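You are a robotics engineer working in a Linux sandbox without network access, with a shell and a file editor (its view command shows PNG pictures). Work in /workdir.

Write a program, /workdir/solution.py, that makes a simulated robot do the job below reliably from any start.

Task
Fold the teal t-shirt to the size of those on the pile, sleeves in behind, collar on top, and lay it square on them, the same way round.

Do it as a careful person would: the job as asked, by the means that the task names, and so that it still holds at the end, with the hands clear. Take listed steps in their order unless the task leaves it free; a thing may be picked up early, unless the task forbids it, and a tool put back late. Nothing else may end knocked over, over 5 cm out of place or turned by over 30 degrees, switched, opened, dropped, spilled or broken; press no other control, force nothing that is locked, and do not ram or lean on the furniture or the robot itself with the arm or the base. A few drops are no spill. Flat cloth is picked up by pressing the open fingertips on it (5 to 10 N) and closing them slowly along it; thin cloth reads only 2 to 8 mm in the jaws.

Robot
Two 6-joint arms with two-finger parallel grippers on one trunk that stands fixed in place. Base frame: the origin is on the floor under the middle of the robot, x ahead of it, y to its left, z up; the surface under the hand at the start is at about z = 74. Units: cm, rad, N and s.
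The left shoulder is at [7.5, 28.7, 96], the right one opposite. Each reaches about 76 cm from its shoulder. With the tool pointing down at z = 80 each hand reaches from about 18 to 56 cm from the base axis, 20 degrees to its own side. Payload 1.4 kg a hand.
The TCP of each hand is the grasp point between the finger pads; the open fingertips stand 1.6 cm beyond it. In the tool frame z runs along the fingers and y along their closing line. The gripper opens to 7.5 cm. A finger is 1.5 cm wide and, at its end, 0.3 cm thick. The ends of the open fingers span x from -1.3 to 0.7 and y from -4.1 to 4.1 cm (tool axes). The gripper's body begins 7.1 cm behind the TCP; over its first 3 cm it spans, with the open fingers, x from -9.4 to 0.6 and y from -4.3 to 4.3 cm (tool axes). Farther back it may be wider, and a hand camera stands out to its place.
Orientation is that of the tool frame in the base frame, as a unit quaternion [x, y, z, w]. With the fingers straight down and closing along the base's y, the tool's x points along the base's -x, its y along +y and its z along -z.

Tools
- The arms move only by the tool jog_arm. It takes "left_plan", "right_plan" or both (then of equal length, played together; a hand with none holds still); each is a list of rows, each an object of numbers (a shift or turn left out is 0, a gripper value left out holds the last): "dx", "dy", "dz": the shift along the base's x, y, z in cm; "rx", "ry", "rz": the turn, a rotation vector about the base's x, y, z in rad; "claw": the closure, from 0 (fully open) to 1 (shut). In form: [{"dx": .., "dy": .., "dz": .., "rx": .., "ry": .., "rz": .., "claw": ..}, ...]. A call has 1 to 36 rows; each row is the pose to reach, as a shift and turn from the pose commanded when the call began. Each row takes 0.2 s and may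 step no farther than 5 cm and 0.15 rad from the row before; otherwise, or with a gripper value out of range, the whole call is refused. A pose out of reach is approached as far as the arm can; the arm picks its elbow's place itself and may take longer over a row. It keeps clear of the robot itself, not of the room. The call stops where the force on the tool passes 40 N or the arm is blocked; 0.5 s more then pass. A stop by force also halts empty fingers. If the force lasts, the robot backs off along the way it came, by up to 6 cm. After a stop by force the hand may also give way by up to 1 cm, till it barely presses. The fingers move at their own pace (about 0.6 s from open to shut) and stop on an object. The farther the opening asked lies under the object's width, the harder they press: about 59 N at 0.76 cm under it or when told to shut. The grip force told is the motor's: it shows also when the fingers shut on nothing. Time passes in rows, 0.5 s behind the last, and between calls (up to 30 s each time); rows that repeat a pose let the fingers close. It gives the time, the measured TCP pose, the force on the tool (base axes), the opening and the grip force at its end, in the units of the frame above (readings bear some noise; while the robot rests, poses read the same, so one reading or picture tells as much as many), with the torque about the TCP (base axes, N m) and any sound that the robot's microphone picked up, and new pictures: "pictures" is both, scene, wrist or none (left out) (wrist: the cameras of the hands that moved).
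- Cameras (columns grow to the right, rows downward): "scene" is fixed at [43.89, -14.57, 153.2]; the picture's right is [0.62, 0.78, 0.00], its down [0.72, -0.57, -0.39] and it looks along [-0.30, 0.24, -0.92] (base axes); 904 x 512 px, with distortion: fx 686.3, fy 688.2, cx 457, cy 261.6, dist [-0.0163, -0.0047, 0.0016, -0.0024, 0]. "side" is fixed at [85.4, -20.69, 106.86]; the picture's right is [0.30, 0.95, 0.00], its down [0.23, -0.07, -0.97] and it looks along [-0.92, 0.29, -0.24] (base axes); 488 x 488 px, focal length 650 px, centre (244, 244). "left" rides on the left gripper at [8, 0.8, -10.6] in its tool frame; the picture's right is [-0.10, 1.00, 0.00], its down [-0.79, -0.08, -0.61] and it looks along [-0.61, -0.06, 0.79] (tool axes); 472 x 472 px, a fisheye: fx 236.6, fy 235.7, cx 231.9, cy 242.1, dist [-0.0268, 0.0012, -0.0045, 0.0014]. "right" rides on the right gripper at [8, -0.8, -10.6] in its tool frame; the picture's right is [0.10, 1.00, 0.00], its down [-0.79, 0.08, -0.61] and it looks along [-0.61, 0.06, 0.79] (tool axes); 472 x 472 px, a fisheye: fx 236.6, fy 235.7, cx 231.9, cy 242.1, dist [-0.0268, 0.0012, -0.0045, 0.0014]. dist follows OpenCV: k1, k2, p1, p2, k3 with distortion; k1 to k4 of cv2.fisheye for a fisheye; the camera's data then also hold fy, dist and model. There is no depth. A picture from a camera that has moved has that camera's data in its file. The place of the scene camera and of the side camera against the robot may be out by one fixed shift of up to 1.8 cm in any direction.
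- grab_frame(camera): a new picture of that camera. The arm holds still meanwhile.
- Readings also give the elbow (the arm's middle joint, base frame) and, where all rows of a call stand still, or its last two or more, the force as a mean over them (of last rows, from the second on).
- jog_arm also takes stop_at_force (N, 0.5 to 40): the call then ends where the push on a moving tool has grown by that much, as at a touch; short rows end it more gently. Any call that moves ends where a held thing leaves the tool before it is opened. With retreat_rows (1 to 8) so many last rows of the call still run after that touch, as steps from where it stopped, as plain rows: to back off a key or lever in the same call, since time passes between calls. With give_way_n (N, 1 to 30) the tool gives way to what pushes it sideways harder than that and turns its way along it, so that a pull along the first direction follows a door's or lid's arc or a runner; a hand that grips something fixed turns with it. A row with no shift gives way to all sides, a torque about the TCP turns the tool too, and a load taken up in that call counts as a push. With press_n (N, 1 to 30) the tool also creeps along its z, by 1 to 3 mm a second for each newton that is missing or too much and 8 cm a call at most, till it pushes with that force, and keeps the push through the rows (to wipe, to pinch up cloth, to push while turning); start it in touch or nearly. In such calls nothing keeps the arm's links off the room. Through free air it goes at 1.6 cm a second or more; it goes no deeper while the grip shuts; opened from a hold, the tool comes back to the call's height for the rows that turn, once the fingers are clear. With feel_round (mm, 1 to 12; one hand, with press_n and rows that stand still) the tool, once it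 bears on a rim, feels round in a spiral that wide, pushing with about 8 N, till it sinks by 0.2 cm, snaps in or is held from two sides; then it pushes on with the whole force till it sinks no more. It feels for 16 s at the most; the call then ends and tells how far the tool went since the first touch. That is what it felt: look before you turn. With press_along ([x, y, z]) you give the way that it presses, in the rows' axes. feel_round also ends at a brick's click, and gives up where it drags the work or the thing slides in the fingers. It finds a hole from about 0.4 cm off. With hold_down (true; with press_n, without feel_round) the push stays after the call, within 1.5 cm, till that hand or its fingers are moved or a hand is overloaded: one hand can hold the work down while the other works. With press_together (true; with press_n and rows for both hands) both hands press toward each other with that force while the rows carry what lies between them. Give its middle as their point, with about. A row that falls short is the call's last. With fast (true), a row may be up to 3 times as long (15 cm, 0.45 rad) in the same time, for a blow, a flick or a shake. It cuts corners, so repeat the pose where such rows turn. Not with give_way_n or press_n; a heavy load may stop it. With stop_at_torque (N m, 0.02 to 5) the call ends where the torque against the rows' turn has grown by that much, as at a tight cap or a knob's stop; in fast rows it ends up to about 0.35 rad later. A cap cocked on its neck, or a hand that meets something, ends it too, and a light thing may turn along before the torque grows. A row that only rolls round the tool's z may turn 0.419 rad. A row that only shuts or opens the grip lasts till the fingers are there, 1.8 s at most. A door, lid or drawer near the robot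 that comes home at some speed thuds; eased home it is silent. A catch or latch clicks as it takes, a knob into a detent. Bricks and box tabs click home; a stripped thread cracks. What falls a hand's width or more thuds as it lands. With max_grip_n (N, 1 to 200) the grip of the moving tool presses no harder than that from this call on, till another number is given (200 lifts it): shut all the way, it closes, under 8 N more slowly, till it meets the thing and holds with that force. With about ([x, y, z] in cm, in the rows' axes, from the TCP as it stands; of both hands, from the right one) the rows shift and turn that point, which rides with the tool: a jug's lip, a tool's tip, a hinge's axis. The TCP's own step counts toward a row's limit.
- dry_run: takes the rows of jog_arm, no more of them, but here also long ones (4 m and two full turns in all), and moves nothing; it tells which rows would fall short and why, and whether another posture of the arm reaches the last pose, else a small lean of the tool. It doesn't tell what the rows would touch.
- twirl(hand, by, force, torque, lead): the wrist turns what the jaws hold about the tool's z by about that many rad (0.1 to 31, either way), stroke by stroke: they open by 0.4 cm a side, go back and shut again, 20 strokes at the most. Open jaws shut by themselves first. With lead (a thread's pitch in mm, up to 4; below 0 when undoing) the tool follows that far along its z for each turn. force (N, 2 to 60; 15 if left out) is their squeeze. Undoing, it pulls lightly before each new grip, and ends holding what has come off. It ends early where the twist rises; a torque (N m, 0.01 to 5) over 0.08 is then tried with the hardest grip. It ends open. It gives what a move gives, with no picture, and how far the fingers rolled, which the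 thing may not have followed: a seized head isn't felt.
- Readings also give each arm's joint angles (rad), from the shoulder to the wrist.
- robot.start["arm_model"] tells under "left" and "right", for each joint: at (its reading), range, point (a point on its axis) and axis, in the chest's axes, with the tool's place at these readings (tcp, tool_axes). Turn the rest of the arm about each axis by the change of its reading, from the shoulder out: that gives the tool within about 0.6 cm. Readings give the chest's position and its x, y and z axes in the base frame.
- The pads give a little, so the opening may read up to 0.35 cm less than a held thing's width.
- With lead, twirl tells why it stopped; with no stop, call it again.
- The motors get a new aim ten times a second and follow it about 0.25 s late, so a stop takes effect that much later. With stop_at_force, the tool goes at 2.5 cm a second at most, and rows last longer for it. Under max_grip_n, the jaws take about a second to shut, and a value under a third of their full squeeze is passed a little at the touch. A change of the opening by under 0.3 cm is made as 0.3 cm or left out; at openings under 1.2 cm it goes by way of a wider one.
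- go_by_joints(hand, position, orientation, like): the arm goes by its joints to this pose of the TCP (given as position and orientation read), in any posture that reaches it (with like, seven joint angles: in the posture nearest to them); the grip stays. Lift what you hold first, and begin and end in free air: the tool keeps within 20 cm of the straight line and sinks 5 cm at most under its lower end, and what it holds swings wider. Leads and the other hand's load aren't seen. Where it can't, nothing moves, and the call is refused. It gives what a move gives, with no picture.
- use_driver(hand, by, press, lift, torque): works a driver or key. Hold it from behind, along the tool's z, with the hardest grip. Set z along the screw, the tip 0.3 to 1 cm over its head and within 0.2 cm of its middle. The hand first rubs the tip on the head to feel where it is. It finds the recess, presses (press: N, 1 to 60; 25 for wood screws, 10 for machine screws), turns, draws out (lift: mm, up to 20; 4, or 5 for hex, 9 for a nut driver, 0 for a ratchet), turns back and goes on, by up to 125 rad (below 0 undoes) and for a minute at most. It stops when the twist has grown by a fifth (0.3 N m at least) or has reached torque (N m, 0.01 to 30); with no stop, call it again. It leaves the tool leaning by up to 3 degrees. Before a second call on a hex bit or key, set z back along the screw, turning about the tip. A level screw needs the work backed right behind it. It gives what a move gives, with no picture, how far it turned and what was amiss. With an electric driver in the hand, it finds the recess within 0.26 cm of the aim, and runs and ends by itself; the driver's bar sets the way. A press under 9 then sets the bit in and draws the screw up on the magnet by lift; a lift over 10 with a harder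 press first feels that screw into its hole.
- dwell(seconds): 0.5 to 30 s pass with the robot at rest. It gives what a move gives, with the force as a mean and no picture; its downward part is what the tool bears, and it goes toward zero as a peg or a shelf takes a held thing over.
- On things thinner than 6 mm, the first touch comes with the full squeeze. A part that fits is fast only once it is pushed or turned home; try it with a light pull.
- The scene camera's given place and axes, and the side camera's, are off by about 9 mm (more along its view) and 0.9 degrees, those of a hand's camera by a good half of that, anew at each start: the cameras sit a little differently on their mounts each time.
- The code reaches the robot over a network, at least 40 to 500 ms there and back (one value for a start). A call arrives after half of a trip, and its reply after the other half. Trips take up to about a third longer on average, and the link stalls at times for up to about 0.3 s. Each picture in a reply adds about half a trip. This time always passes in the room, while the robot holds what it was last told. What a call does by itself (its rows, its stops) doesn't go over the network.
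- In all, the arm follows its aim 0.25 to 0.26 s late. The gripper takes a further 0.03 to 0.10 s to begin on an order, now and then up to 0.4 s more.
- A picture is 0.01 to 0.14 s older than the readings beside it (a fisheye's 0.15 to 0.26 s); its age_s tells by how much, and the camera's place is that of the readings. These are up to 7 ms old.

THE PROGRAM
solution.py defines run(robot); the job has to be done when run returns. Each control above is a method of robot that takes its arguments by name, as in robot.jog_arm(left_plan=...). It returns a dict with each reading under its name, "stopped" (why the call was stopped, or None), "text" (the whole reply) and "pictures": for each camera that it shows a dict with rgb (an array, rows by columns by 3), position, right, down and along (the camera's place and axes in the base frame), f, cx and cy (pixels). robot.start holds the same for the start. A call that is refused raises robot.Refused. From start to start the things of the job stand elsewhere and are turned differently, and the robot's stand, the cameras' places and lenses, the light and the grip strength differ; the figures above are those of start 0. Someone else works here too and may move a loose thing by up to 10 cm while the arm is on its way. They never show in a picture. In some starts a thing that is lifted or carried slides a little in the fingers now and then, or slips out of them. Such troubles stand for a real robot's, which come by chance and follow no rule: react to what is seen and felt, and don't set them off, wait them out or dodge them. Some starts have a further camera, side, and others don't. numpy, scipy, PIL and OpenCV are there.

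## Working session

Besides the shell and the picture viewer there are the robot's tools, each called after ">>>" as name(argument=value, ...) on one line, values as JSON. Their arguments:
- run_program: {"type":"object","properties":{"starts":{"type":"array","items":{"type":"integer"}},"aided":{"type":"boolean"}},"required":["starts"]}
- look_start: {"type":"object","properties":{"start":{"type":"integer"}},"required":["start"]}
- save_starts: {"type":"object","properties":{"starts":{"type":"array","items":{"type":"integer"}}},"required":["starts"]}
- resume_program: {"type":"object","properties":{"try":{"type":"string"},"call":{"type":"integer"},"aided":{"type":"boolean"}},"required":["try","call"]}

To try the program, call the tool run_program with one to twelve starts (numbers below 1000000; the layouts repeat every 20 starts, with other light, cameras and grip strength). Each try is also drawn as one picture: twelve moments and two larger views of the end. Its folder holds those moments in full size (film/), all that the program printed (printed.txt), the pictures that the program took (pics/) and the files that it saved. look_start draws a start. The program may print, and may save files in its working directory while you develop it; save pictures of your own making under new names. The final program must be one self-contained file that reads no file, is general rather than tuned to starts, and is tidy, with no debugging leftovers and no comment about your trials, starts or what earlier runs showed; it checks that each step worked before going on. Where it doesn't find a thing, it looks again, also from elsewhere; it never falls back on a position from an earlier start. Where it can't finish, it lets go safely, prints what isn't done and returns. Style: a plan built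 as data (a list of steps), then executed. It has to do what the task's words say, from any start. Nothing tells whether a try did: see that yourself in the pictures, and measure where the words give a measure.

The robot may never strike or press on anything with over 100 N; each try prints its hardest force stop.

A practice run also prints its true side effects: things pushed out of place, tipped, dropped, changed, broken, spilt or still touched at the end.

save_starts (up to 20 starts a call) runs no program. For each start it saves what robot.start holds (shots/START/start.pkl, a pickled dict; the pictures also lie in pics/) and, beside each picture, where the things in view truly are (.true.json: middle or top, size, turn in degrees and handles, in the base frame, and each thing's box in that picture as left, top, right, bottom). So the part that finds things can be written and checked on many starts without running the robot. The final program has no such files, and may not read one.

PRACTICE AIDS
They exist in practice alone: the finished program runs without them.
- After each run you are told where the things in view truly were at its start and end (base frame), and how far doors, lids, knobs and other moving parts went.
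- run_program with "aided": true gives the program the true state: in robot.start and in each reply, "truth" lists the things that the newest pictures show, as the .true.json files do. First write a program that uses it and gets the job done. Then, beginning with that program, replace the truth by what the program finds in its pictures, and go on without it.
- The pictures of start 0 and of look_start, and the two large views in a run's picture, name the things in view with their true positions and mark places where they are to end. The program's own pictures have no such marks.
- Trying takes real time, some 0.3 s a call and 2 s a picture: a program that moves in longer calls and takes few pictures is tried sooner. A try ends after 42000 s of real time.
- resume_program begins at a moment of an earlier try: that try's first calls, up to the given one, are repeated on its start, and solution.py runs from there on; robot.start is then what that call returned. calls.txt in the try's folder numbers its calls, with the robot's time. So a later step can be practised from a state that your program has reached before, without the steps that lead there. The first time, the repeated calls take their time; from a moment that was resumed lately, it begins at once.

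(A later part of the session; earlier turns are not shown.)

```bash
cd /workdir; cat src/a_head.py src/b_view.py
```

```text
"""Fold the teal t-shirt and lay it on the pile.

Lengths are in cm in the robot's base frame, angles in degrees unless noted.
"""
import re
from contextlib import suppress
from functools import partial
from typing import Callable, NamedTuple

import cv2
import numpy as np
from scipy.optimize import least_squares
from scipy.spatial import cKDTree
from scipy.spatial.transform import Rotation

HANDS = ("left", "right")
TABLE = 74.0                # height of the table top
OPEN = 7.5                  # widest opening of a gripper
TIP = 1.6                   # the fingertips stand this far beyond the TCP


class Trouble(Exception):
    """A step did not work."""


class PastMending(Trouble):
    """A step did not work, and another try cannot put that right."""


class OutOfReach(Trouble):
    """An arm cannot get there."""


def unit(vector):
    return np.asarray(vector, float) / np.linalg.norm(vector)


def at(xy, z):
    return np.array([xy[0], xy[1], z], float)


def bearing(vector):
    return float(np.degrees(np.arctan2(vector[1], vector[0])))


def toward(angle):
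    return np.array([np.cos(np.radians(angle)), np.sin(np.radians(angle))])


def turn_matrix(vector):
    return cv2.Rodrigues(np.asarray(vector, float))[0]


def turn_vector(matrix):
    return Rotation.from_matrix(matrix).as_rotvec()


# ------------------------------------------------------------------ cameras

MAP_ORIGIN = np.array([8.0, -66.0])     # the table as a picture from above:
MAP_SIZE = (300, 460)                   # columns run along x, rows along y
MAP_SCALE = 4.0                         # pixels per cm
MAP_XY = MAP_ORIGIN + np.stack(np.meshgrid(*map(np.arange, MAP_SIZE)), -1) / MAP_SCALE


def tealness(rgb):
    """About 3.5 on the teal shirt and -1 on the table; a colour cast shifts both alike."""
    red, green, blue = np.moveaxis(rgb.astype(np.float32), -1, 0)
    return np.where(blue < 1.35 * green + 5, (green - red) / (green + red + 30) / 0.085, 0)


def teal(colours, seen):
    """Which pixels of a map show the teal shirt."""
    value = tealness(colours) * seen
    return value > max(1, np.percentile(np.r_[value[value > 1], 0], 85) - 3)


def yellowness(rgb):
    """Over 1 on the top shirt of the pile, but not on its print."""
    red, green, blue = np.moveaxis(rgb.astype(np.float32), -1, 0)
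    return np.where((red > 0.9 * green) & (green > 0.64 * red), (green - blue) / (green + blue + 40) / 0.22, 0)


class View:
    """A picture of a hand's fisheye camera, with the tool's pose as it was read."""

    def __init__(self, picture, tcp, tool, opening):
        self.rgb = np.asarray(picture["rgb"])
        self.focal = np.array([picture["f"], picture.get("fy", picture["f"])])
        self.centre = np.array([picture["cx"], picture["cy"]])
        self.dist = np.asarray(picture["dist"], float)
        self.axes = np.array([picture[name] for name in ("right", "down", "along")], float)
        self.place = np.array(picture["position"], float)
        self.tcp, self.tool, self.opening = tcp, tool, opening
        self.edges, self.lengths = self.room_edges()

    def stretch(self, angle):
        return 1 + sum(k * angle ** (2 * i + 2) for i, k in enumerate(self.dist[:4]))

    def pixels(self, points):
        local = (points - self.place) @ self.axes.T
        radius = np.hypot(local[..., 0], local[..., 1]) + 1e-9
        angle = np.minimum(np.arctan2(radius, local[..., 2]), 1.4)
        return self.centre + self.focal * local[..., :2] * (angle * self.stretch(angle) / radius)[..., None]

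    def rays(self, pixels):
        flat = (pixels - self.centre) / self.focal
        radius = np.linalg.norm(flat, axis=-1, keepdims=True) + 1e-9
        angle = radius
        for _ in range(5):
            angle = radius / self.stretch(angle)
        return np.concatenate([flat / radius * np.sin(angle), np.cos(angle)], -1) @ self.axes

    def clear(self, rays, margin=0.35):
        """Which rays lie in the picture's circle and pass by the hand's own gripper."""
        local, eye = rays @ self.tool, (self.place - self.tcp) @ self.tool
        reach = eye[0] / np.maximum(-local[..., 0], 1e-3)
        side, depth = np.abs(eye[1] + reach * local[..., 1]), eye[2] + reach * local[..., 2]
        shut = (OPEN - self.opening) / 2
        outer = np.interp(depth, [-9.0, -8.8, -6.5, -4.8, -0.5, 2.3], [1.8, 4.2, 6.6, 6.6, 4.9, 4.2])
        inner = np.interp(depth, [-5.9, -5.7, 0.0, 2.3], [-9.0, 2.5, 3.4, 3.9])
        hidden = ((depth < 2.3 + margin) & (side > inner - shut - margin)
                  & (side < outer - shut * (depth > -6.5) + margin))
        return ~hidden & (rays @ self.axes[2] > np.cos(1.06))

    def fingertip(self, guess):
        """The pixel of the dark finger's point near a guessed pixel."""
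        column, row = np.round(guess).astype(int)
        patch = cv2.GaussianBlur(self.rgb[row - 26:row + 40, column - 26:column + 27, 1], (0, 0), 0.6)
        patch = cv2.resize(patch, None, fx=3, fy=3, interpolation=cv2.INTER_CUBIC).astype(float)
        dark, light = np.percentile(patch[-30:], 15), np.percentile(patch[:90], 30)
        count, labels = cv2.connectedComponents((patch <= dark + 0.4 * abs(light - dark)).astype(np.uint8))
        rows, columns = np.nonzero(labels == 1 + np.bincount(labels[-1], minlength=count)[1:].argmax())
        point = [columns[rows < rows.min() + 6].mean(), rows.min()]
        return np.array([column - 26, row - 26]) + (np.array(point) - 1) / 3

    def mount(self):
        """The camera's place in the tool frame, from where it sees the open fingertips; or None."""
        half = self.opening / 2 + 0.15
        tips = self.tcp + np.array([[0.65, -half, TIP], [0.65, half, TIP]]) @ self.tool.T
        rays = self.rays(np.array([self.fingertip(guess) for guess in self.pixels(tips)]))
        across = [np.eye(3) - np.outer(ray, ray) for ray in rays]
        place = np.linalg.solve(across[0] + across[1], across[0] @ tips[0] + across[1] @ tips[1])
        if np.linalg.norm(across[0] @ (tips[0] - place)) > 0.09 or np.linalg.norm(place - self.place) > 2.2:
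            return None
        return (place - self.tcp) @ self.tool

    def room_edges(self):
        """Rays to both ends of the straight edges that belong to neither gripper nor shirts."""
        grey = cv2.GaussianBlur(cv2.cvtColor(self.rgb, cv2.COLOR_RGB2GRAY).astype(np.float32), (0, 0), 0.9)
        found = cv2.createLineSegmentDetector(cv2.LSD_REFINE_STD, 1.0).detect(np.uint8(np.sqrt(grey * 255)))[0]
        ends = np.zeros((0, 2, 2)) if found is None else found.reshape(-1, 2, 2).astype(float)
        length = np.linalg.norm(ends[:, 0] - ends[:, 1], axis=1)
        middle = ends.mean(1)
        cloth = cv2.dilate(np.uint8(tealness(cv2.blur(self.rgb, (5, 5))) > 2), np.ones((15, 15)))
        column, row = np.clip(middle.astype(int), 0, np.array(grey.shape[::-1]) - 1).T
        keep = (length > 9) & self.clear(self.rays(middle), 1.2) & (cloth[row, column] == 0)
        return self.rays(ends[keep]), length[keep]

    def tilt(self, guess, spread):
        """The turn (a rotation vector) that makes the room's edges run along the base's axes.

        It is sought within about `spread` degrees of the guess. Also gives how well it is known.
        """
        normals = np.cross(self.edges[:, 0], self.edges[:, 1])
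        normals /= np.linalg.norm(normals, axis=1, keepdims=True)
        middles = self.edges.sum(1) / np.linalg.norm(self.edges.sum(1), axis=1, keepdims=True)
        lever = np.sqrt(np.maximum(1 - middles ** 2, 0.05))
        noise = (np.radians(0.25) + 0.25 / self.lengths)[:, None]
        prior = np.radians(spread) ** -2

        steps = np.radians(spread) * np.linspace(-2.1, 2.1, 13)
        trials = np.stack(np.meshgrid(steps, steps, steps), -1).reshape(-1, 3)
        miss = np.abs(normals @ Rotation.from_rotvec(guess + trials).as_matrix().transpose(0, 2, 1)) / lever
        votes = np.exp(-(miss.min(2) / (noise[:, 0] + np.radians(0.8))) ** 2) @ self.lengths
        turn = guess + trials[np.argmax((votes + 1) * (1 - 0.02 * prior * (trials ** 2).sum(1)))]

        for slack in np.radians([1.0, 0.7, 0.5, 0.3, 0.15, 0, 0, 0]):
            turned = normals @ turn_matrix(turn).T
            miss = turned / lever
            weight = (noise + slack) ** -2 / (1 + (miss / (1.5 * (noise + slack))) ** 2) ** 2
            weight *= np.abs(miss) == np.abs(miss).min(1, keepdims=True)
            hessian, slope = prior * np.eye(3), prior * (turn - guess)
            for axis in range(3):
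                rate = np.cross(turned, np.eye(3)[axis]) / lever[:, [axis]]
                hessian += (rate * weight[:, [axis]]).T @ rate
                slope += rate.T @ (weight[:, axis] * miss[:, axis])
            turn = turn - np.linalg.solve(hessian, slope)
        return turn, np.sqrt(np.diag(np.linalg.inv(hessian)))

    def put_right(self, shift, turn, mount):
        """Shift and turn the tool's pose as read, and set the camera on its true mount."""
        self.tcp = self.tcp + shift
        self.tool, self.axes = turn_matrix(turn) @ self.tool, self.axes @ turn_matrix(turn).T
        self.place = self.tcp + self.tool @ mount

    def from_above(self, height):
        """The map's colours as if all lay at this height, and which of its pixels are in sight."""
        points = np.dstack([MAP_XY, np.full(MAP_XY.shape[:2], height)])
        pixels = self.pixels(points).astype(np.float32)
        rays = (points - self.place) / np.linalg.norm(points - self.place, axis=-1, keepdims=True)
        inside = (pixels > 1).all(-1) & (pixels < np.array(self.rgb.shape[1::-1]) - 2).all(-1)
        colours = cv2.remap(self.rgb, pixels[..., 0], pixels[..., 1], cv2.INTER_LINEAR)
        return colours, inside & self.clear(rays)
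```

```bash
cd /workdir; cp old/final_040.py solution.py; cat src/c_arm.py src/d_shape.py
```

```text
# ------------------------------------------------------------------ arms

class Goal(NamedTuple):
    """Where the point between the fingertips is to be, and what the hand does there."""
    tip: np.ndarray
    tool: np.ndarray
    opening: float
    force: np.ndarray = np.zeros(3)     # N, that the hand puts on what it touches

    def moved(self, shift, **changes):
        return self._replace(tip=self.tip + shift, **changes)


def pointing(yaw, lean=0.0, heading=None):
    """The tool's axes. At yaw 0 the fingers close along y; they lean out toward the heading."""
    hinge = at(toward((yaw if heading is None else heading) - 90), 0)
    return turn_matrix(np.radians(lean) * hinge) @ turn_matrix([0, 0, np.radians(yaw)]) @ np.diag([-1.0, 1, -1])


def between(first, second, part):
    turn = turn_matrix(part * turn_vector(second.tool @ first.tool.T))
    return Goal(first.tip + part * (second.tip - first.tip), turn @ first.tool,
                second.opening, first.force + part * (second.force - first.force))


def short_of(pose, before, gap):
    """The TCP and the tool's axes so many cm short of a pose, on the way from the one before."""
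    part = min(gap / (np.linalg.norm(before[0] - pose[0]) + 1e-6), 1)
    return pose[0] + part * (before[0] - pose[0]), turn_matrix(part * turn_vector(before[1] @ pose[1].T)) @ pose[1]


class Arm:
    """One arm: its kinematics, its joints' friction and what its camera tells of its readings' errors."""

    JOINTS = [0, 1, 3, 4, 5, 6]
    LAG_UP = np.array([0.005, 0.021, 0.014, 0.027, 0.019, 0.02])     # rad that a joint trails its aim
    LAG_DOWN = np.array([0.005, 0.030, 0.021, 0.027, 0.019, 0.02])
    STIFFNESS = np.array([8000, 8000, 8000, 1000, 1000, 1000])       # N cm / rad
    BENT = 1.05                                                      # rad; a straighter elbow is not accurate
    OFF_JOINTS = [0, 3, 4, 5]                                        # whose readings may be off
    ERROR_SPREAD = np.radians([0.4, 3.0, 1.5, 2.5, 0.5, 0.5])        # of these, and of the camera's tilt
    DROOP = 0.04                                                     # rad that the wrist gives under a level tool

    def __init__(self, name, start):
        self.name = name
        model = {key: np.array(value, float) for key, value in start["arm_model"][name].items()}
        chest, axes = np.array(start["chest position"], float), np.array(start["chest axes"], float)
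        self.zero, self.limits = model["at"][self.JOINTS], model["range"][self.JOINTS] + [0.012, -0.012]
        self.limits[2, 0] = 0.36                                     # never a straight elbow
        self.points = chest + model["point"][self.JOINTS] @ axes
        self.axes = np.array([unit(axis) for axis in model["axis"][self.JOINTS] @ axes])
        self.home = chest + model["tcp"] @ axes, Rotation.from_matrix((model["tool_axes"] @ axes).T).as_matrix()
        self.mounts, self.tilts, self.errors, self.zeroed = [], [], np.zeros(6), np.zeros((3, 6))
        self.ahead = self.solve(Goal(at(self.points[0] + [30, 0, 0], TABLE + 10), pointing(0), 0), self.zero)[0]
        self.zeroed = self.forward(self.ahead)[2]
        self.read(start)
        self.rest()

    def read(self, reply):
        self.tcp = np.array(reply[self.name + "_position"], float)
        self.tool = Rotation.from_quat(reply[self.name + "_orientation"]).as_matrix()
        self.opening = float(reply[self.name + "_grip_width"])
        self.force = np.array(reply[self.name + "_wrist_force"], float)
        self.joints = np.array(reply[self.name + "_joint angles"], float)[self.JOINTS]

    def rest(self):
        """Take it that the arm aims at where it stands."""
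        self.aim, self.lag = (self.tcp, self.tool), np.zeros(6)
        self.goal = Goal(*self.truly(self.joints)[:2], 0.0 if self.opening < 1 else self.opening)

    def miss(self):
        """How far the fingertips are from their goal."""
        return self.truly(self.joints)[0] - self.goal.tip

    def take_stock(self):
        """In free air: if the hand stands off its goal, the robot's aim is another than was taken."""
        if np.linalg.norm(self.miss()) > 1.2:
            self.aim = self.forward(self.joints + self.lag)[:2]

    def forward(self, joints):
        """The TCP, the tool's axes, and how both go with each joint."""
        turn, shift, points, axes = np.eye(3), np.zeros(3), [], []
        for point, axis, angle in zip(self.points, self.axes, joints - self.zero):
            points.append(turn @ point + shift)
            axes.append(turn @ axis)
            turn = turn @ turn_matrix(axis * angle)
            shift = points[-1] - turn @ point
        tcp = turn @ self.home[0] + shift
        return tcp, turn @ self.home[1], np.cross(axes, tcp - points).T, np.array(axes).T

    def truly(self, joints):
        """As forward, but for the fingertips and with the errors of the readings put right.

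        The wrist's errors turn the tool; they also shift it, except where the arm points straight ahead.
        """
        tcp, tool, moves, turns = self.forward(joints)
        lean = tool[:2, 2] @ unit((tcp - self.points[0])[:2])
        tcp = tcp + (moves - self.zeroed)[:, 3:] @ self.errors[1:4] + moves[:, 3] * self.DROOP * lean
        tool = turn_matrix(turns[:, self.OFF_JOINTS] @ self.errors[:4]) @ tool
        return tcp + TIP * tool[:, 2], tool, moves, turns

    def solve(self, goal, joints):
        """The joint readings at which the hand is truly at the goal, and by how many cm and degrees it misses."""
        low, high = self.limits[:, 0] + self.LAG_DOWN, self.limits[:, 1] - self.LAG_UP
        for _ in range(40):
            tip, tool, moves, turns = self.truly(joints)
            miss = np.r_[goal.tip - tip, 5 * turn_vector(goal.tool @ tool.T)]
            rates = np.vstack([moves, 5 * turns])
            step = np.linalg.solve(rates.T @ rates + 0.3 * np.eye(6), rates.T @ miss)
            rates[:, ((joints <= low) & (step < 0)) | ((joints >= high) & (step > 0))] = 0
            step = np.linalg.solve(rates.T @ rates + 0.3 * np.eye(6), rates.T @ miss)
            joints = np.clip(joints + step * min(1, 0.3 / (np.abs(step).max() + 1e-9)), low, high)
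            if np.abs(step).max() < 3e-4:
                break
        return joints, np.linalg.norm(miss[:3]), np.degrees(np.linalg.norm(miss[3:]) / 5)

    def reachable(self, goal):
        joints, miss, twist = self.solve(goal, self.ahead)
        if miss > 0.2 or twist > 1.5 or joints[2] < 0.7 * self.BENT:
            raise OutOfReach(f"the {self.name} hand cannot reach {np.round(goal.tip)}")
        return goal

    def upright(self, tip, yaw, opening, lean=0):
        """A goal with level fingertips, turned and leaning no more than it takes to reach the place."""
        out = bearing(tip - self.points[0])
        way = np.sign((out - yaw + 180) % 360 - 180)
        for more, turn in sorted(((more, turn) for more in range(0, 41 - lean, 4) for turn in range(0, 41, 10)),
                                 key=lambda pair: pair[0] + 0.8 * pair[1]):
            goal = Goal(tip, pointing(yaw + way * turn, lean + more), opening)
            joints, miss, twist = self.solve(goal, self.ahead)
            if miss < 0.2 and twist < 1.5 and joints[2] > self.BENT:
                return goal
        raise OutOfReach(f"the {self.name} hand cannot reach {np.round(tip)}")

    def leaning(self, tip, yaw, least=0, most=45, heading=None):
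        """A goal for shut fingers, leaning (out from the shoulder) no more than it takes to reach the place."""
        out, joints = bearing(tip - self.points[0]) if heading is None else heading, self.ahead
        for lean in range(int(least), most + 1, 5):
            goal = Goal(tip, pointing(yaw, lean, out), 0.0)
            joints, miss, twist = self.solve(goal, joints)
            if miss < 0.2 and twist < 1.5 and joints[2] > self.BENT - lean / 130:
                return goal
        raise OutOfReach(f"the {self.name} hand cannot reach {np.round(tip)}")

    def aims(self, goals):
        """The poses to command, so that the soft, sticking joints bring the hand through these goals.

        Also gives by how much the joints trail their aim at the end.
        """
        joints, moved, lag, result = self.joints, self.joints, self.lag, []
        for goal in goals:
            joints = self.solve(goal, joints)[0]
            going = np.abs(joints - moved) > 0.003
            lag = np.where(going, np.where(joints > moved, self.LAG_UP, -self.LAG_DOWN), lag)
            moved = np.where(going, joints, moved)
            press = goal.force @ self.forward(joints)[2] / self.STIFFNESS
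            result.append((*self.forward(np.clip(joints + lag + press, *self.limits.T))[:2], goal.opening))
        return result, lag

    def plan(self, aims):
        """Aims as the rows of a call."""
        return [dict(zip(("dx", "dy", "dz", "rx", "ry", "rz", "claw"), map(float, (
            *(tcp - self.aim[0]), *turn_vector(tool @ self.aim[1].T), np.clip(1 - opening / OPEN, 0, 1)))))
            for tcp, tool, opening in aims]

    def view(self, picture, strict=False):
        """The picture with its true pose; it also improves what is known of the arm's errors.

        If strict, gives None where the room's edges do not agree with the pose.
        """
        view = View(picture, self.tcp, self.tool, self.opening)
        mount = view.mount() if self.opening > 3 else None
        if mount is not None:
            self.mounts.append(mount)
        _, tool, _, turns = self.forward(self.joints)
        rates = np.c_[turns[:, self.OFF_JOINTS], tool[:, :2]]
        tilt, doubt = view.tilt(np.zeros(3), 3.5)
        if strict and len(self.tilts) > 1 and (np.abs(tilt - rates @ self.errors) > np.radians(1.6) + 2 * doubt).any():
            return None
        self.tilts.append((rates, tilt, doubt))
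        design, seen, doubt = (np.concatenate(part) for part in zip(*self.tilts))
        doubt = np.radians(0.3) + 2 * doubt
        for tolerance in (99, 3, 1.5, 1.5):
            weight = doubt ** -2 / (1 + ((design @ self.errors - seen) / (tolerance * doubt)) ** 2)
            self.errors = np.linalg.solve((design.T * weight) @ design + np.diag(self.ERROR_SPREAD ** -2),
                                          (design.T * weight) @ seen)
        mount = np.median(self.mounts, 0) if self.mounts else (view.place - view.tcp) @ view.tool
        tip, true_tool = self.truly(self.joints)[:2]
        shift = tip - TIP * true_tool[:, 2] - self.forward(self.joints)[0]
        view.put_right(shift, view.tilt(rates @ self.errors, 0.3)[0], mount)
        return view


class Hands:
    """Moves both arms along paths of goals."""

    def __init__(self, robot):
        self.robot = robot
        self.arms = {name: Arm(name, robot.start) for name in HANDS}

    def __getitem__(self, name):
        return self.arms[name]

    def in_steps(self, paths, last, step, turn):
        """The paths from these goals on, the hands in step, by about so many cm and rad at a time."""
        fine, last = {name: [] for name in paths}, dict(last)
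        for goals in zip(*paths.values()):
            count = max(max(np.linalg.norm(goal.tip - last[name].tip) / step,
                            np.linalg.norm(turn_vector(goal.tool @ last[name].tool.T)) / turn, 1)
                        for name, goal in zip(paths, goals))
            count = int(np.ceil(count - 0.05))
            for name, goal in zip(paths, goals):
                fine[name] += [between(last[name], goal, (i + 1) / count) for i in range(count)]
                last[name] = goal
        return fine

    def move(self, paths, step=3.5, wait=0):
        """Go through the goals of each path, by about `step` cm a row."""
        fine = self.in_steps(paths, {name: self[name].goal for name in paths}, step, 0.115)
        aims, lags = zip(*(self[name].aims(goals + goals[-1:] * wait) for name, goals in fine.items()))
        rows, short = [dict(zip(paths, row)) for row in zip(*aims)], 0
        while rows:
            rows = self.in_rows(rows)
            done, gap = self.jog(rows[:36])
            rows, short = rows[done:], short + (gap > 0)
            if gap > 3 or short > 5:
                raise OutOfReach("a move fell short")
        for (name, goals), lag in zip(paths.items(), lags):
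            self[name].goal, self[name].lag = goals[-1], lag

    def in_rows(self, aims):
        """The rows of (TCP, tool, opening) for each hand, with no step longer than the robot takes."""
        last, rows = {name: self[name].aim for name in aims[0]}, []
        for row in aims:
            steps = {name: (tcp - last[name][0], turn_vector(tool @ last[name][1].T), opening)
                     for name, (tcp, tool, opening) in row.items()}
            count = 1 + int(max(max(np.linalg.norm(shift) / 4.95, np.linalg.norm(turn) / 0.147)
                                for shift, turn, _ in steps.values()))
            for part in np.arange(1, count + 1) / count:
                rows.append({name: (last[name][0] + part * shift, turn_matrix(part * turn) @ last[name][1], opening)
                             for name, (shift, turn, opening) in steps.items()})
            last = row
        return rows

    def jog(self, rows):
        """One call. Gives how many rows it took, and by how many cm the last of them fell short."""
        plans = {name + "_plan": self[name].plan([row[name] for row in rows]) for name in rows[0]}
        try:
            reply = self.robot.jog_arm(**plans)
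        except self.robot.Refused as refusal:
            raise Trouble(f"a move was refused: {refusal}") from refusal
        short = re.findall(r"(left|right) hand out of reach.*?\(row (\d+):.*?short by ([\d.]+) cm", reply["text"])
        short and note("short", text=[line for line in reply["text"].splitlines() if "approached" in line])
        done = max((int(row) for _, row, _ in short), default=len(rows))
        gaps = {name: float(gap) + 0.01 for name, _, gap in short}
        for name, arm in self.arms.items():
            arm.read(reply)
            if name in rows[0] and reply["stopped"]:
                arm.rest()
            elif name in rows[0]:
                arm.aim = short_of(rows[done - 1][name], rows[done - 2][name] if done > 1 else arm.aim,
                                   gaps.get(name, 0))
        if reply["stopped"]:
            raise Trouble(f"a move was stopped: {reply['stopped']}")
        return done, max(gaps.values(), default=0)

    def can_do(self, paths):
        """Whether the arms can go through these goals without meeting each other or the body."""
        fine = self.in_steps(paths, {name: goals[0] for name, goals in paths.items()}, 6.5, 0.4)
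        aims = {name: self[name].aims(goals)[0] for name, goals in fine.items()}
        for first in range(0, min(map(len, aims.values())), 36):
            plans = {name + "_plan": self[name].plan(aims[name][first:first + 36]) for name in paths}
            try:
                text = self.robot.dry_run(**plans)["text"]
            except self.robot.Refused:
                return False
            note("dry", text=text[:400])
            if "fall short" in text:
                return False
        return True

    def view(self, name):
        """A picture of that hand's camera, taken when the wrist has come to rest."""
        for strict in (True, True, False):
            view = self[name].view(self.robot.grab_frame(camera=name)["pictures"][name], strict)
            if view:
                return view
            note("retake")
            reply = self.robot.dwell(seconds=0.5)
            for arm in self.arms.values():
                arm.read(reply)


# ------------------------------------------------------------------ shapes

class Frame(NamedTuple):
    """Flat coordinates on a garment: s runs along the angle, t to the right of it."""
    origin: np.ndarray
    angle: float

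    def axes(self):
        return np.array([toward(self.angle), toward(self.angle - 90)])

    def point(self, s, t):
        return self.origin + np.array([s, t]) @ self.axes()

    def local(self, points):
        return (points - self.origin) @ self.axes().T


class Outline:
    """A patch on the map."""

    def __init__(self, contour, mask, seen):
        self.mask = cv2.drawContours(np.zeros(seen.shape, np.uint8), [contour], 0, 1, -1) > 0
        holes = cv2.findContours(np.uint8(self.mask & (mask == 0)), cv2.RETR_EXTERNAL, cv2.CHAIN_APPROX_NONE)[0]
        hole = max(holes, key=cv2.contourArea, default=np.zeros((0, 1, 2), np.int32))
        self.print = MAP_ORIGIN + hole[:, 0] / MAP_SCALE
        self.points = MAP_ORIGIN + contour[:, 0] / MAP_SCALE
        self.area = self.mask.sum() / MAP_SCALE ** 2
        self.centre = MAP_XY[self.mask].mean(0)
        cut_off = cv2.dilate(np.uint8(~seen), np.ones((5, 5)), borderValue=1)[contour[:, 0, 1], contour[:, 0, 0]] > 0
        self.hidden = cut_off.mean()
        self.edge = self.points[~cut_off]

    @classmethod
    def all_of(cls, mask, seen):
        """The patches of the mask, the largest first."""
        mask = cv2.morphologyEx(np.uint8(mask & seen), cv2.MORPH_OPEN, np.ones((3, 3)))
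        contours = cv2.findContours(mask, cv2.RETR_EXTERNAL, cv2.CHAIN_APPROX_NONE)[0]
        return [cls(contour, mask, seen) for contour in sorted(contours, key=cv2.contourArea, reverse=True)
                if cv2.contourArea(contour) > 20 * MAP_SCALE ** 2]

    def hull_sides(self):
        """The straight sides of the convex hull, as pairs of ends, anticlockwise."""
        hull = cv2.approxPolyDP(cv2.convexHull(np.float32(self.points)), 0.45, True)[:, 0].astype(float)
        return list(zip(hull, np.roll(hull, -1, 0)))

    def box(self, angle):
        """The rectangle of the outline, turned about by the angle: its middle as a frame, its length and width."""
        best = None
        for trial in angle + np.arange(-44, 45, 1.0):
            local = Frame(self.centre, trial).local(self.points)
            low, high = np.percentile(local, [4, 96], axis=0)
            misfit = np.minimum(np.abs(np.c_[local - low, local - high]).min(1), 1.5).mean()
            if best is None or misfit < best[0]:
                best = misfit, Frame(Frame(self.centre, trial).point(*(low + high) / 2), trial), *(high - low)
        return best[1:]


def corner(local, s, t):
    """The point that lies farthest in the direction (s, t)."""
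    return local[np.argmax(local @ [s, t])]


def fit_line(points, angle):
    """A frame along the line through most of the points, pointing about along the angle."""
    dx, dy, x, y = cv2.fitLine(np.float32(points), cv2.DIST_HUBER, 0.2, 0.01, 0.01)[:, 0]
    return Frame(np.array([x, y], float), angle + (bearing([dx, dy]) - angle + 90) % 180 - 90)


def free_depth(colours, seen, shirt):
    """From which x to which x the table is clear in front of the robot."""
    colours = cv2.blur(colours, (3, 3)).astype(float) + 4
    tint, light = np.log(colours[..., 0] / colours[..., 2]), colours[..., 1]
    near = cv2.dilate(np.uint8(shirt.mask), np.ones((9, 9))) > 0
    ring = (cv2.dilate(np.uint8(shirt.mask), np.ones((33, 33))) > 0) & ~near & seen
    bare = (np.abs(tint - np.median(tint[ring]) - 0.1) < 0.42) & (light > 0.3 * np.median(light[ring]))
    band = seen & (np.abs(MAP_XY[..., 1]) < 17)
    taken = ((~bare & ~near & band).sum(0) > 0.3 * band.sum(0)) | (band.sum(0) < 40)
    xs = MAP_XY[0, :, 0]
    return (xs[taken & (xs < shirt.centre[0])].max(initial=xs[0]),
            xs[taken & (xs > shirt.centre[0])].min(initial=xs[-1]))


def find_shirt(colours, seen, farthest):
    patches = Outline.all_of(teal(colours, seen) & (MAP_XY[..., 0] < farthest + 3.5), seen)
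    return patches[0] if patches and patches[0].area > 150 else None


def find_pile(colours, seen):
    """The yellow patch that is a rectangle and bears a print."""
    for patch in Outline.all_of(yellowness(colours) > 1, seen):
        if 250 < patch.area < 500 and patch.area > 0.85 * np.prod(cv2.minAreaRect(np.float32(patch.points))[1]):
            if print_on(patch, colours) is not None:
                return patch
    return None


def print_on(patch, colours):
    """The middle of the round, orange print on a yellow patch, or None."""
    inner = cv2.erode(np.uint8(patch.mask), np.ones((13, 13))) > 0
    redness = cv2.GaussianBlur((colours[..., 0] + 1.0) / (colours[..., 1] + 1.0), (0, 0), 1.5)
    for spot in Outline.all_of(redness > np.percentile(redness[inner], [40, 93]).mean(), inner):
        if spot.area > 0.8 * np.pi * cv2.minEnclosingCircle(np.float32(spot.points))[1] ** 2:
            return spot.centre
    return None


def slip_of(view, outline, spot, height):
    """By how much a hand above the spot is truly off from where it is taken to be, against the outline.

    Also gives the share of the edges near the spot that do not agree with the outline.
    """
    colours, seen = view.from_above(height)
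    edge = np.concatenate([patch.edge for patch in Outline.all_of(teal(colours, seen), seen)] + [np.zeros((0, 2))])
    edge = edge[np.linalg.norm(edge - spot[:2], axis=1) < 16][::2]
    if len(edge) < 15:
        return np.zeros(3), 1.0
    known, rays = cKDTree(np.r_[outline.points, outline.print]), (edge - view.place[:2]) / (view.place[2] - spot[2])
    weights = np.exp(-(np.linalg.norm(edge - spot[:2], axis=1) / 12) ** 2)

    def gaps(slip):
        return known.query(edge + slip[:2] + rays * slip[2])[0]

    trials = [np.array([x, y, 0.0]) for x in range(-5, 6) for y in range(-5, 6)]
    guess = min(trials, key=lambda slip: np.minimum(gaps(slip), 1.5) @ weights + 0.2 * np.linalg.norm(slip))
    slip = least_squares(lambda slip: np.r_[weights * gaps(slip), slip * [0.15, 0.15, 0.5]], guess + 0.05,
                         bounds=([-6, -6, -1.5], [6, 6, 1.5]), loss="soft_l1", f_scale=0.25).x
    return slip, float((gaps(slip) > 1.0) @ weights / weights.sum())
```

```bash
cd /workdir; sed -n 1,310p src/e_job.py
```

```text
# ------------------------------------------------------------------ the job

UP = np.array([0, 0, 1.0])
SIDES = {"left": -1, "right": 1}    # on which side of the shirt each hand holds it
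PILE_TOP = TABLE + 4.2
PRESS = 7.0                         # N on the fingertips while they pinch
NOTHING = 0.07                      # fingers shut farther than this hold no cloth
TOLERANCE = 2.5                     # of the folded shirt's size and edges against the pile's
BULGE = np.array([-0.8, 0.6])       # how much longer and wider than it is the soft, folded shirt looks

LEFT_PARKED = Goal(np.array([33.0, 36, 93]), pointing(-30, 5), OPEN)
SHIRT_VIEWS = [Goal(np.array([30.0, -3, 101]), pointing(5, 22), OPEN),
               Goal(np.array([36.0, -7, 99]), pointing(22, 22), OPEN),
               Goal(np.array([36.0, -14, 99]), pointing(0, 22), OPEN)]
FOLDED_VIEWS = [Goal(np.array([32.0, -1, 99]), pointing(5, 13), OPEN),
                Goal(np.array([28.0, -8, 101]), pointing(0, 10), OPEN)] + SHIRT_VIEWS
PILE_VIEWS = [Goal(np.array([34.0, -37, 99]), pointing(0, 15), OPEN),
              Goal(np.array([38.0, -30, 100]), pointing(-10, 22), OPEN),
              Goal(np.array([30.0, -44, 100]), pointing(0, 14), OPEN),
              Goal(np.array([30.0, -22, 100]), pointing(0, 14), OPEN)]

# Coming down on the cloth: height, share of the press.
DESCENT = [(2.5, 0), (1.5, 0), (0.8, 0), (0.3, 0), (-0.1, 0), (-0.1, 0.33), (-0.1, 0.67), (-0.1, 1)]
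# Letting go, so that the held end falls over forward: how far on, height.
BRUSH = [(0.5, 0), (1.2, 0), (2.0, 0.2), (3.5, 0.8), (2.5, 9)]

# Taking the shirt up by its near shoulder, the best way first: yaw and lean. The others keep the wrist off the body.
LIFTING_WAYS = [(2, 0), (-13, -10), (-26, -20)]
# Laying the shirt out, for the near hem corner and the near shoulder: ahead of the near edge's place, height, lean.
LAYING = {"left": [(18.8, 24, 25), (26.8, 39.5, 50), (26.8, 39.5, 50), (24.8, 31, 40), (6.8, 16.5, 10),
                   (-3.6, 5.4, 0), (-0.45, 3.9, 0), (1.7, 1.8, 0)],
          "right": [(21.1, 23, 25), (29.1, 38.5, 50), (29.1, 38.5, 50), (27.1, 28, 40), (9.1, 11.5, 10),
                    (3.1, 3, 0), (2.4, 2, 0), (2.1, 1.6, 0)]}
HEM_FOLD, SLEEVE_FOLD = 19.1, 18.7      # how far from the near edge the hem and the sleeve are folded over

# Bringing the shoulders over: short of their place, height, share of the turning over, share of the last pose.
OVER = [(24, 17, 0.35, 0), (16.2, 17, 0.57, 0), (7.5, 10, 0.8, 0.2), (2.9, 5, 0.92, 0.8), (0, 2.8, 1, 1)]
# The last pose of each hand: beyond the hem, away from the robot, more lean.
SHOULDERS_DOWN = {"left": (1.5, 0.7, 20), "right": (0.8, 0.7, -13)}
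# Ways to do it, the best first: how far out the hands swing; yaw and lean of each hand as it pinches.
HALVING_WAYS = [(outward, *hands) for outward in (0, 2, 4) for hands in (((-70, 20), (72, 24)), ((-85, 28), (80, 20)))]

# Pushing the pile: height of the fingertips; ways to try: their lean, how far beside it they come down.
PUSH_HEIGHT, PUSH_WAYS = 0.9, [(4, 3.0), (15, 3.0), (4, 2.0)]

# Pinching the halved shirt, so that the outer finger scoops up the hidden hem: in from the hem's end, in from
# its side, at most in from the chest's side, how much the opening exceeds twice that, roll of the hand.
HOLD = {"left": (1.7, 2.5, 3.3, 1.8, 0), "right": (1.9, 2.25, 4.4, 0.8, 5)}
GATHERED, TENSION = 0.8, 2.5            # cm that a pinch takes from the shirt's width; N that keep it taut
# How the hands point as they lay it down: heading and least lean of the left; share of its lean that the
# right keeps while the shirt hangs. The first leaves the shirt smoothest, the last leaves the arms most room.
POINTINGS = [(-82, 29, 0.4), (-70, 34, 0.3), (-58, 38, 0.25)]
RIGHT_LEAN = (34.5, 36.2), (22, 34)     # at these x; leaning more, the hand meets the body with its camera
# Ways to carry it, the best first: how much farther in the left hand pinches; how much sooner the shirt
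# is let down; how the hands point there; yaw and lean of each hand as it pinches.
CARRY_WAYS = [(*way, *aims, *hands) for way in ((0, 0), (0, 2.5), (1.2, 0)) for aims in POINTINGS for hands in (
    ((-160, 28), (-15, 24)), ((-160, 18), (-15, 24)), ((-170, 20), (-10, 28)), ((-145, 20), (-25, 28)))]
# The hanging shirt swings as it lands. To make up for that, the hands aim off its place: ahead, to the right
# and turned to the left; each by a fixed part, and a part for every degree that the pile points to the left.
AIM_OFF = np.array([(0.5, 0), (0, 0.03), (-7.7, 0.12)])
DRAWN, NEAREST_HUNG = 4, 19.5           # how far it is drawn over the pile; least x where it hangs clear of the body
# Letting it down: share of the way still to go, height as a share of what hangs, how far it still hangs.
LANDING = [(0.945, 0.95, 1), (0.645, 0.78, 1), (0.31, 0.57, 0.6), (0.09, 0.40, 0.3), (0, 0.2, 0.1)]
# Letting go on the pile: forward, outward, height.
SLIP_OUT = [(0.6, 2.2, 0.65), (0.9, 3.2, 0.95), (1.2, 4.2, 1.75), (1.2, 4.5, 10)]


def require(condition, fault, kind=Trouble):
    if not condition:
        raise kind(fault)


def above(frame):
    """A station from which to look down on a folded shirt."""
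    return Goal(at(np.clip(frame.origin - [5, 0], [28, -46], [40, -10]), 100), pointing(0, 14), OPEN)


def glide(start, end, part):
    """A frame on the arc from one frame to the other."""
    turn, chord = end.angle - start.angle, end.origin - start.origin
    way = np.linalg.norm(chord) * toward(bearing(chord) + (part - 1) * turn / 2)
    return Frame(start.origin + part * way, start.angle + part * turn)


def arch(start, end, rise):
    """Goals from one place over to the other, as high as the cloth in the hand allows."""
    return [between(start, end, part).moved(UP * rise * (1 - abs(2 * part - 1) ** 1.5))
            for part in np.linspace(0, 1, 9)[1:]]


def brushed(path, way, opening=3.5):
    """The path, and then goals that open the fingers and brush the held end over, along the way."""
    return path + [path[-1].moved(at(far * way, high), opening=opening) for far, high in BRUSH]


def crossed(arm, tip, yaw, turned=0.0, more=0.0):
    """A goal for a hand that holds one of two corners side by side: the hands lean past each other.

    The more the corners have turned from lying along x to lying along y, the less that is needed.
    """
    out = (tip - arm.points[0])[:2]
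    if arm.name == "left":
        least = more + np.interp(np.linalg.norm(out), [30, 58], [30, 48 - 10 * turned])
        return arm.leaning(tip, yaw, least, 70, min(bearing(out), -65 - 1.1 * more))
    return arm.leaning(tip, yaw, more + 28 * (1 - turned), 60, 78 + turned * (bearing(out) - 78))


class Job:
    """What is known of the scene, and the steps of the work with their checks."""

    def __init__(self, robot):
        self.hands = Hands(robot)
        for name in HANDS:
            if name in robot.start["pictures"]:
                self.hands[name].view(robot.start["pictures"][name])
        self.room = -np.inf, np.inf     # from which x to which x the table is clear
        self.seen = None                # the last map: its colours, and what of it was in sight
        self.shirt = None               # the shirt's outline
        self.pile = self.size = None    # a frame from the pile's middle toward its collar; its length and width
        self.hem = None                 # a frame from the middle of the hem, before it was covered; its width
        self.home = None                # that frame before the pile was slid
        self.beneath = None             # that frame in the shirt's, once the shirt hides the pile

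    # -------------------------------------------------------------- looking

    def survey(self, what, find, height, stations):
        """Look from one station after another till the whole thing is in sight."""
        colours, seen = np.zeros(MAP_XY.shape[:2] + (3,), np.uint8), np.zeros(MAP_XY.shape[:2], bool)
        found = None
        for station in stations:
            self.hands.move({"left": [LEFT_PARKED], "right": [station]}, step=4.5, wait=1)
            for name in HANDS:
                self.hands[name].take_stock()
            new, sight = self.hands.view("right").from_above(height)
            kept = seen & (bool(found) | ~sight)
            colours, seen = np.where(kept[..., None], colours, new), kept | sight
            found = find(colours, seen)
            if found and found.hidden < 0.01:
                break
        require(found and found.hidden < 0.1, f"the {what} is not in sight")
        self.seen = colours, seen
        return found

    def look_at_shirt(self, height, stations):
        self.shirt = self.survey("shirt", partial(find_shirt, farthest=self.room[1]), height, stations)

    def look_at_pile(self):
        stations = ([above(self.pile)] if self.pile else []) + PILE_VIEWS
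        if self.beneath:
            self.look_at_shirt(PILE_TOP + 1.3, stations)
            box = self.shirt.box(self.pile.angle)[0]
            self.pile = Frame(box.point(*self.beneath.origin), box.angle + self.beneath.angle)
        else:
            outline = self.survey("pile", find_pile, PILE_TOP - 1.2, stations)
            box, *size = outline.box(bearing(outline.centre - print_on(outline, self.seen[0])))
            self.pile, self.size = Frame(box.point(0.6, -0.15), box.angle - 1.3), np.array(size) + [1.2, 0.8]
        note("pile", pile=self.pile, size=self.size)

    def shirt_frame(self):
        """A frame along the shirt's folded near edge, from the collar toward the hem, and the outline in it."""
        s, t = Frame(self.shirt.centre, 90).local(self.shirt.points).T
        edge = fit_line(self.shirt.points[(s > s.min() + 7) & (s < s.max() - 4) & (t < 0)], 90)
        frame = Frame(edge.point(edge.local(self.shirt.points)[:, 0].min(), 0), edge.angle)
        return frame, frame.local(self.shirt.points)

    def collar_end(self):
        """A frame from the foot of the halved shirt's print, and places across it where the chest ends too soon."""
        box = self.shirt.box(90)[0]
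        frame = Frame(box.point(box.local(self.shirt.print)[:, 0].min(), 0), box.angle)
        s, t = frame.local(self.shirt.points).T
        places = np.linspace(-7, 7, 8)
        ends = np.array([s[np.abs(t - place) < 0.8].max(initial=0) for place in places])
        note("collar", ends=ends)
        return frame, places[ends < 13.6]

    # -------------------------------------------------------------- handling

    def first_possible(self, plan, choices, pinching=True):
        """The first choice whose paths the arms can follow, and these paths."""
        for choice in choices:
            try:
                paths = plan(*choice)
            except OutOfReach:
                note("unreachable", choice=choice)
                continue
            if self.hands.can_do({name: [path[0].moved(6 * UP), path[0]._replace(force=-PRESS * UP)] * pinching + path
                                  for name, path in paths.items()}):
                note("chosen", choice=choice)
                return choice, paths
        raise OutOfReach("the arms cannot get there together")

    def aim_at(self, grips, height):
        """Look at these places on the shirt from close above. Gives the shift that puts each hand right."""
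        self.hands.move({name: [goal.moved(6 * UP)] for name, goal in grips.items()}, step=4.5, wait=1)
        shifts = {}
        for name, goal in grips.items():
            slip, doubt = slip_of(self.hands.view(name), self.shirt, goal.tip, height)
            note("slip", name=name, slip=slip, doubt=doubt, goal=goal)
            require(doubt < 0.55 and np.linalg.norm(slip[:2]) < 3.5, "the shirt is not where it was seen")
            shifts[name] = at(-slip, 0)
        return shifts

    def pinch(self, grips):
        """Come down from close above till the open fingertips press on the cloth, and shut them."""
        self.hands.move({name: [goal.moved(z * UP, force=-part * PRESS * UP) for z, part in DESCENT]
                         for name, goal in grips.items()}, step=2.0)
        for _ in range(4):
            light = [name for name in grips if self.hands[name].force[2] < PRESS]
            if light:
                self.hands.move({name: [self.hands[name].goal.moved(-0.4 * UP)] for name in light})
        self.hands.move({name: [self.hands[name].goal._replace(opening=0.0)] for name in grips}, wait=4)
        note("held", widths={name: self.hands[name].opening for name in grips})
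        require(all(self.hands[name].opening > NOTHING for name in grips), "the fingers shut on nothing")

    def let_go(self, paths):
        """Open the fingers, and only then follow the paths.

        The hands first stop pulling against each other: if one let go sooner, the other would drag the cloth.
        """
        goals = {name: self.hands[name].goal for name in paths}
        if len(goals) > 1:
            line = at(unit((goals["left"].tip - goals["right"].tip)[:2]), 0)
            gaps = [self.hands[name].miss() @ line for name in HANDS]
            ease = max(gaps[1] - gaps[0], 0) / 2
            goals = {name: goal.moved(SIDES[name] * ease * line, force=0 * UP) for name, goal in goals.items()}
        self.hands.move({name: [goal, goal, goal._replace(opening=paths[name][0].opening)]
                         for name, goal in goals.items()}, wait=1)
        self.hands.move(paths, step=3)

    def handle(self, paths, height, legs, steer=None):
        """Pinch the cloth at the first goal of each path, follow it in legs of (goals, cm a row), and let go.

        Before the last leg, `steer` may give a shift for the rest of the way.
        If the cloth slips or a hand is stopped, what is still held is laid down: where it was, or,
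        in the last leg, where it was to go.
        """
        shifts = self.aim_at({name: path[0] for name, path in paths.items()}, height)
        paths = {name: [goal.moved(shifts[name]) for goal in path] for name, path in paths.items()}
        self.pinch({name: path[0] for name, path in paths.items()})
        done = 1
        for number, (count, step) in enumerate(legs, 1):
            if steer and number == len(legs):
                shift = steer()
                paths = {name: [goal.moved(shift) for goal in path] for name, path in paths.items()}
            try:
                self.hands.move({name: path[done:done + count] for name, path in paths.items()}, step)
            except Trouble:
                self.hands.move({name: path[done + count - 1:] if number == len(legs) else
                                 path[done - 1:0:-1] + [path[0].moved(2 * UP, opening=0.0)]
                                 for name, path in paths.items()})
                raise
            done += count
        self.let_go({name: path[done:] for name, path in paths.items()})

    def clear_hands(self):
        """Open the hands where they are, and lift them."""
        goals = {name: self.hands[name].goal for name in HANDS}
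        goals = {name: goal._replace(opening=max(goal.opening, 3.5), force=0 * UP) for name, goal in goals.items()}
        with suppress(Trouble):
            self.hands.move({name: [goal, goal, goal.moved(UP * max(TABLE + 15 - goal.tip[2], 0))]
                             for name, goal in goals.items()})

    def push(self, end, lean, room):
        """The path on which the flat of the right hand's fingers pushes the pile's side, till its frame is there."""
        arm, start, turn = self.hands["right"], self.pile, end.angle - self.pile.angle
        along, across = Frame(start.origin, start.angle + turn / 2).local(end.origin)
        side, half = -np.sign(across), self.size[1] / 2
        s = np.clip(side * (half * along / across + 90 * np.radians(turn) / abs(across)), -6.2, 6.2)

        def goal(part, gap, z):
            frame = glide(start, end, part)
            tip, out = at(frame.point(s, side * (half + 0.6 + gap)), TABLE + z), frame.angle - 90 * side
            for forward in np.radians(np.arange(0, 41, 2)):
                tool = turn_matrix(forward * at(frame.axes()[1], 0)) @ pointing(out, lean, out + 180)
                opening = 0.8 / max(np.sin(forward), 0.8 / OPEN)    # both fingers have to stay low
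                with suppress(OutOfReach):
                    return arm.reachable(Goal(tip + UP * np.sin(forward) * opening / 2, tool, opening))
            raise OutOfReach("the right hand cannot reach the pile's side")

        stages = [(0, 3 * room - 6, 10), (0, room, 1.9), (0, room / 2, 1.4)]
        stages += [(part, 0, PUSH_HEIGHT) for part in np.linspace(0, 1, 2 + int(abs(across) / 3))]
        stages += [(1, room - 0.5, 1.8), (1, room, 11)]
        return {"right": [goal(*stage) for stage in stages]}

    def slide_pile(self, misfit):
        """Push the pile sideways along arcs, as long as that makes the misfit of its frame much less."""
        self.look_at_pile()
        for _ in range(4):
            origin, angle = self.pile
            ends = [(abs(far) + 0.2 * abs(turn) + 0.3 * abs(drift),
                     Frame(origin + far * toward(angle + turn / 2 + 90 + drift), angle + turn))
                    for far in range(-28, 29) for drift in range(-10, 11, 5) for turn in range(-60, 61, 4)
                    if abs(far) > 1 and abs(9.5 * np.tan(np.radians(drift)) + 90 * np.radians(turn) / abs(far)) < 9]
            ends = [end for _, end in sorted(ends, key=lambda end: end[0] + 8 * misfit(end[1]))]
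            due = misfit(self.pile) - 1.5
            note("handy", now=self.pile, bad=misfit(self.pile), end=ends[0], then=misfit(ends[0]))
            if misfit(ends[0]) > due:
                return
            choices = [(end, *way) for end in ends[::8] if misfit(end) <= due for way in PUSH_WAYS]
            (end, *_), paths = self.first_possible(self.push, choices, pinching=False)
            self.home = self.home or self.pile
            note("push", start=self.pile, end=end, openings=[goal.opening for goal in paths["right"]])
            self.hands.move({"right": paths["right"][:2]}, step=4)
            self.hands.move({"right": paths["right"][2:]}, step=1.5)
            self.pile = end
            self.look_at_pile()

    # -------------------------------------------------------------- the steps and their checks

    def find_things(self):
```

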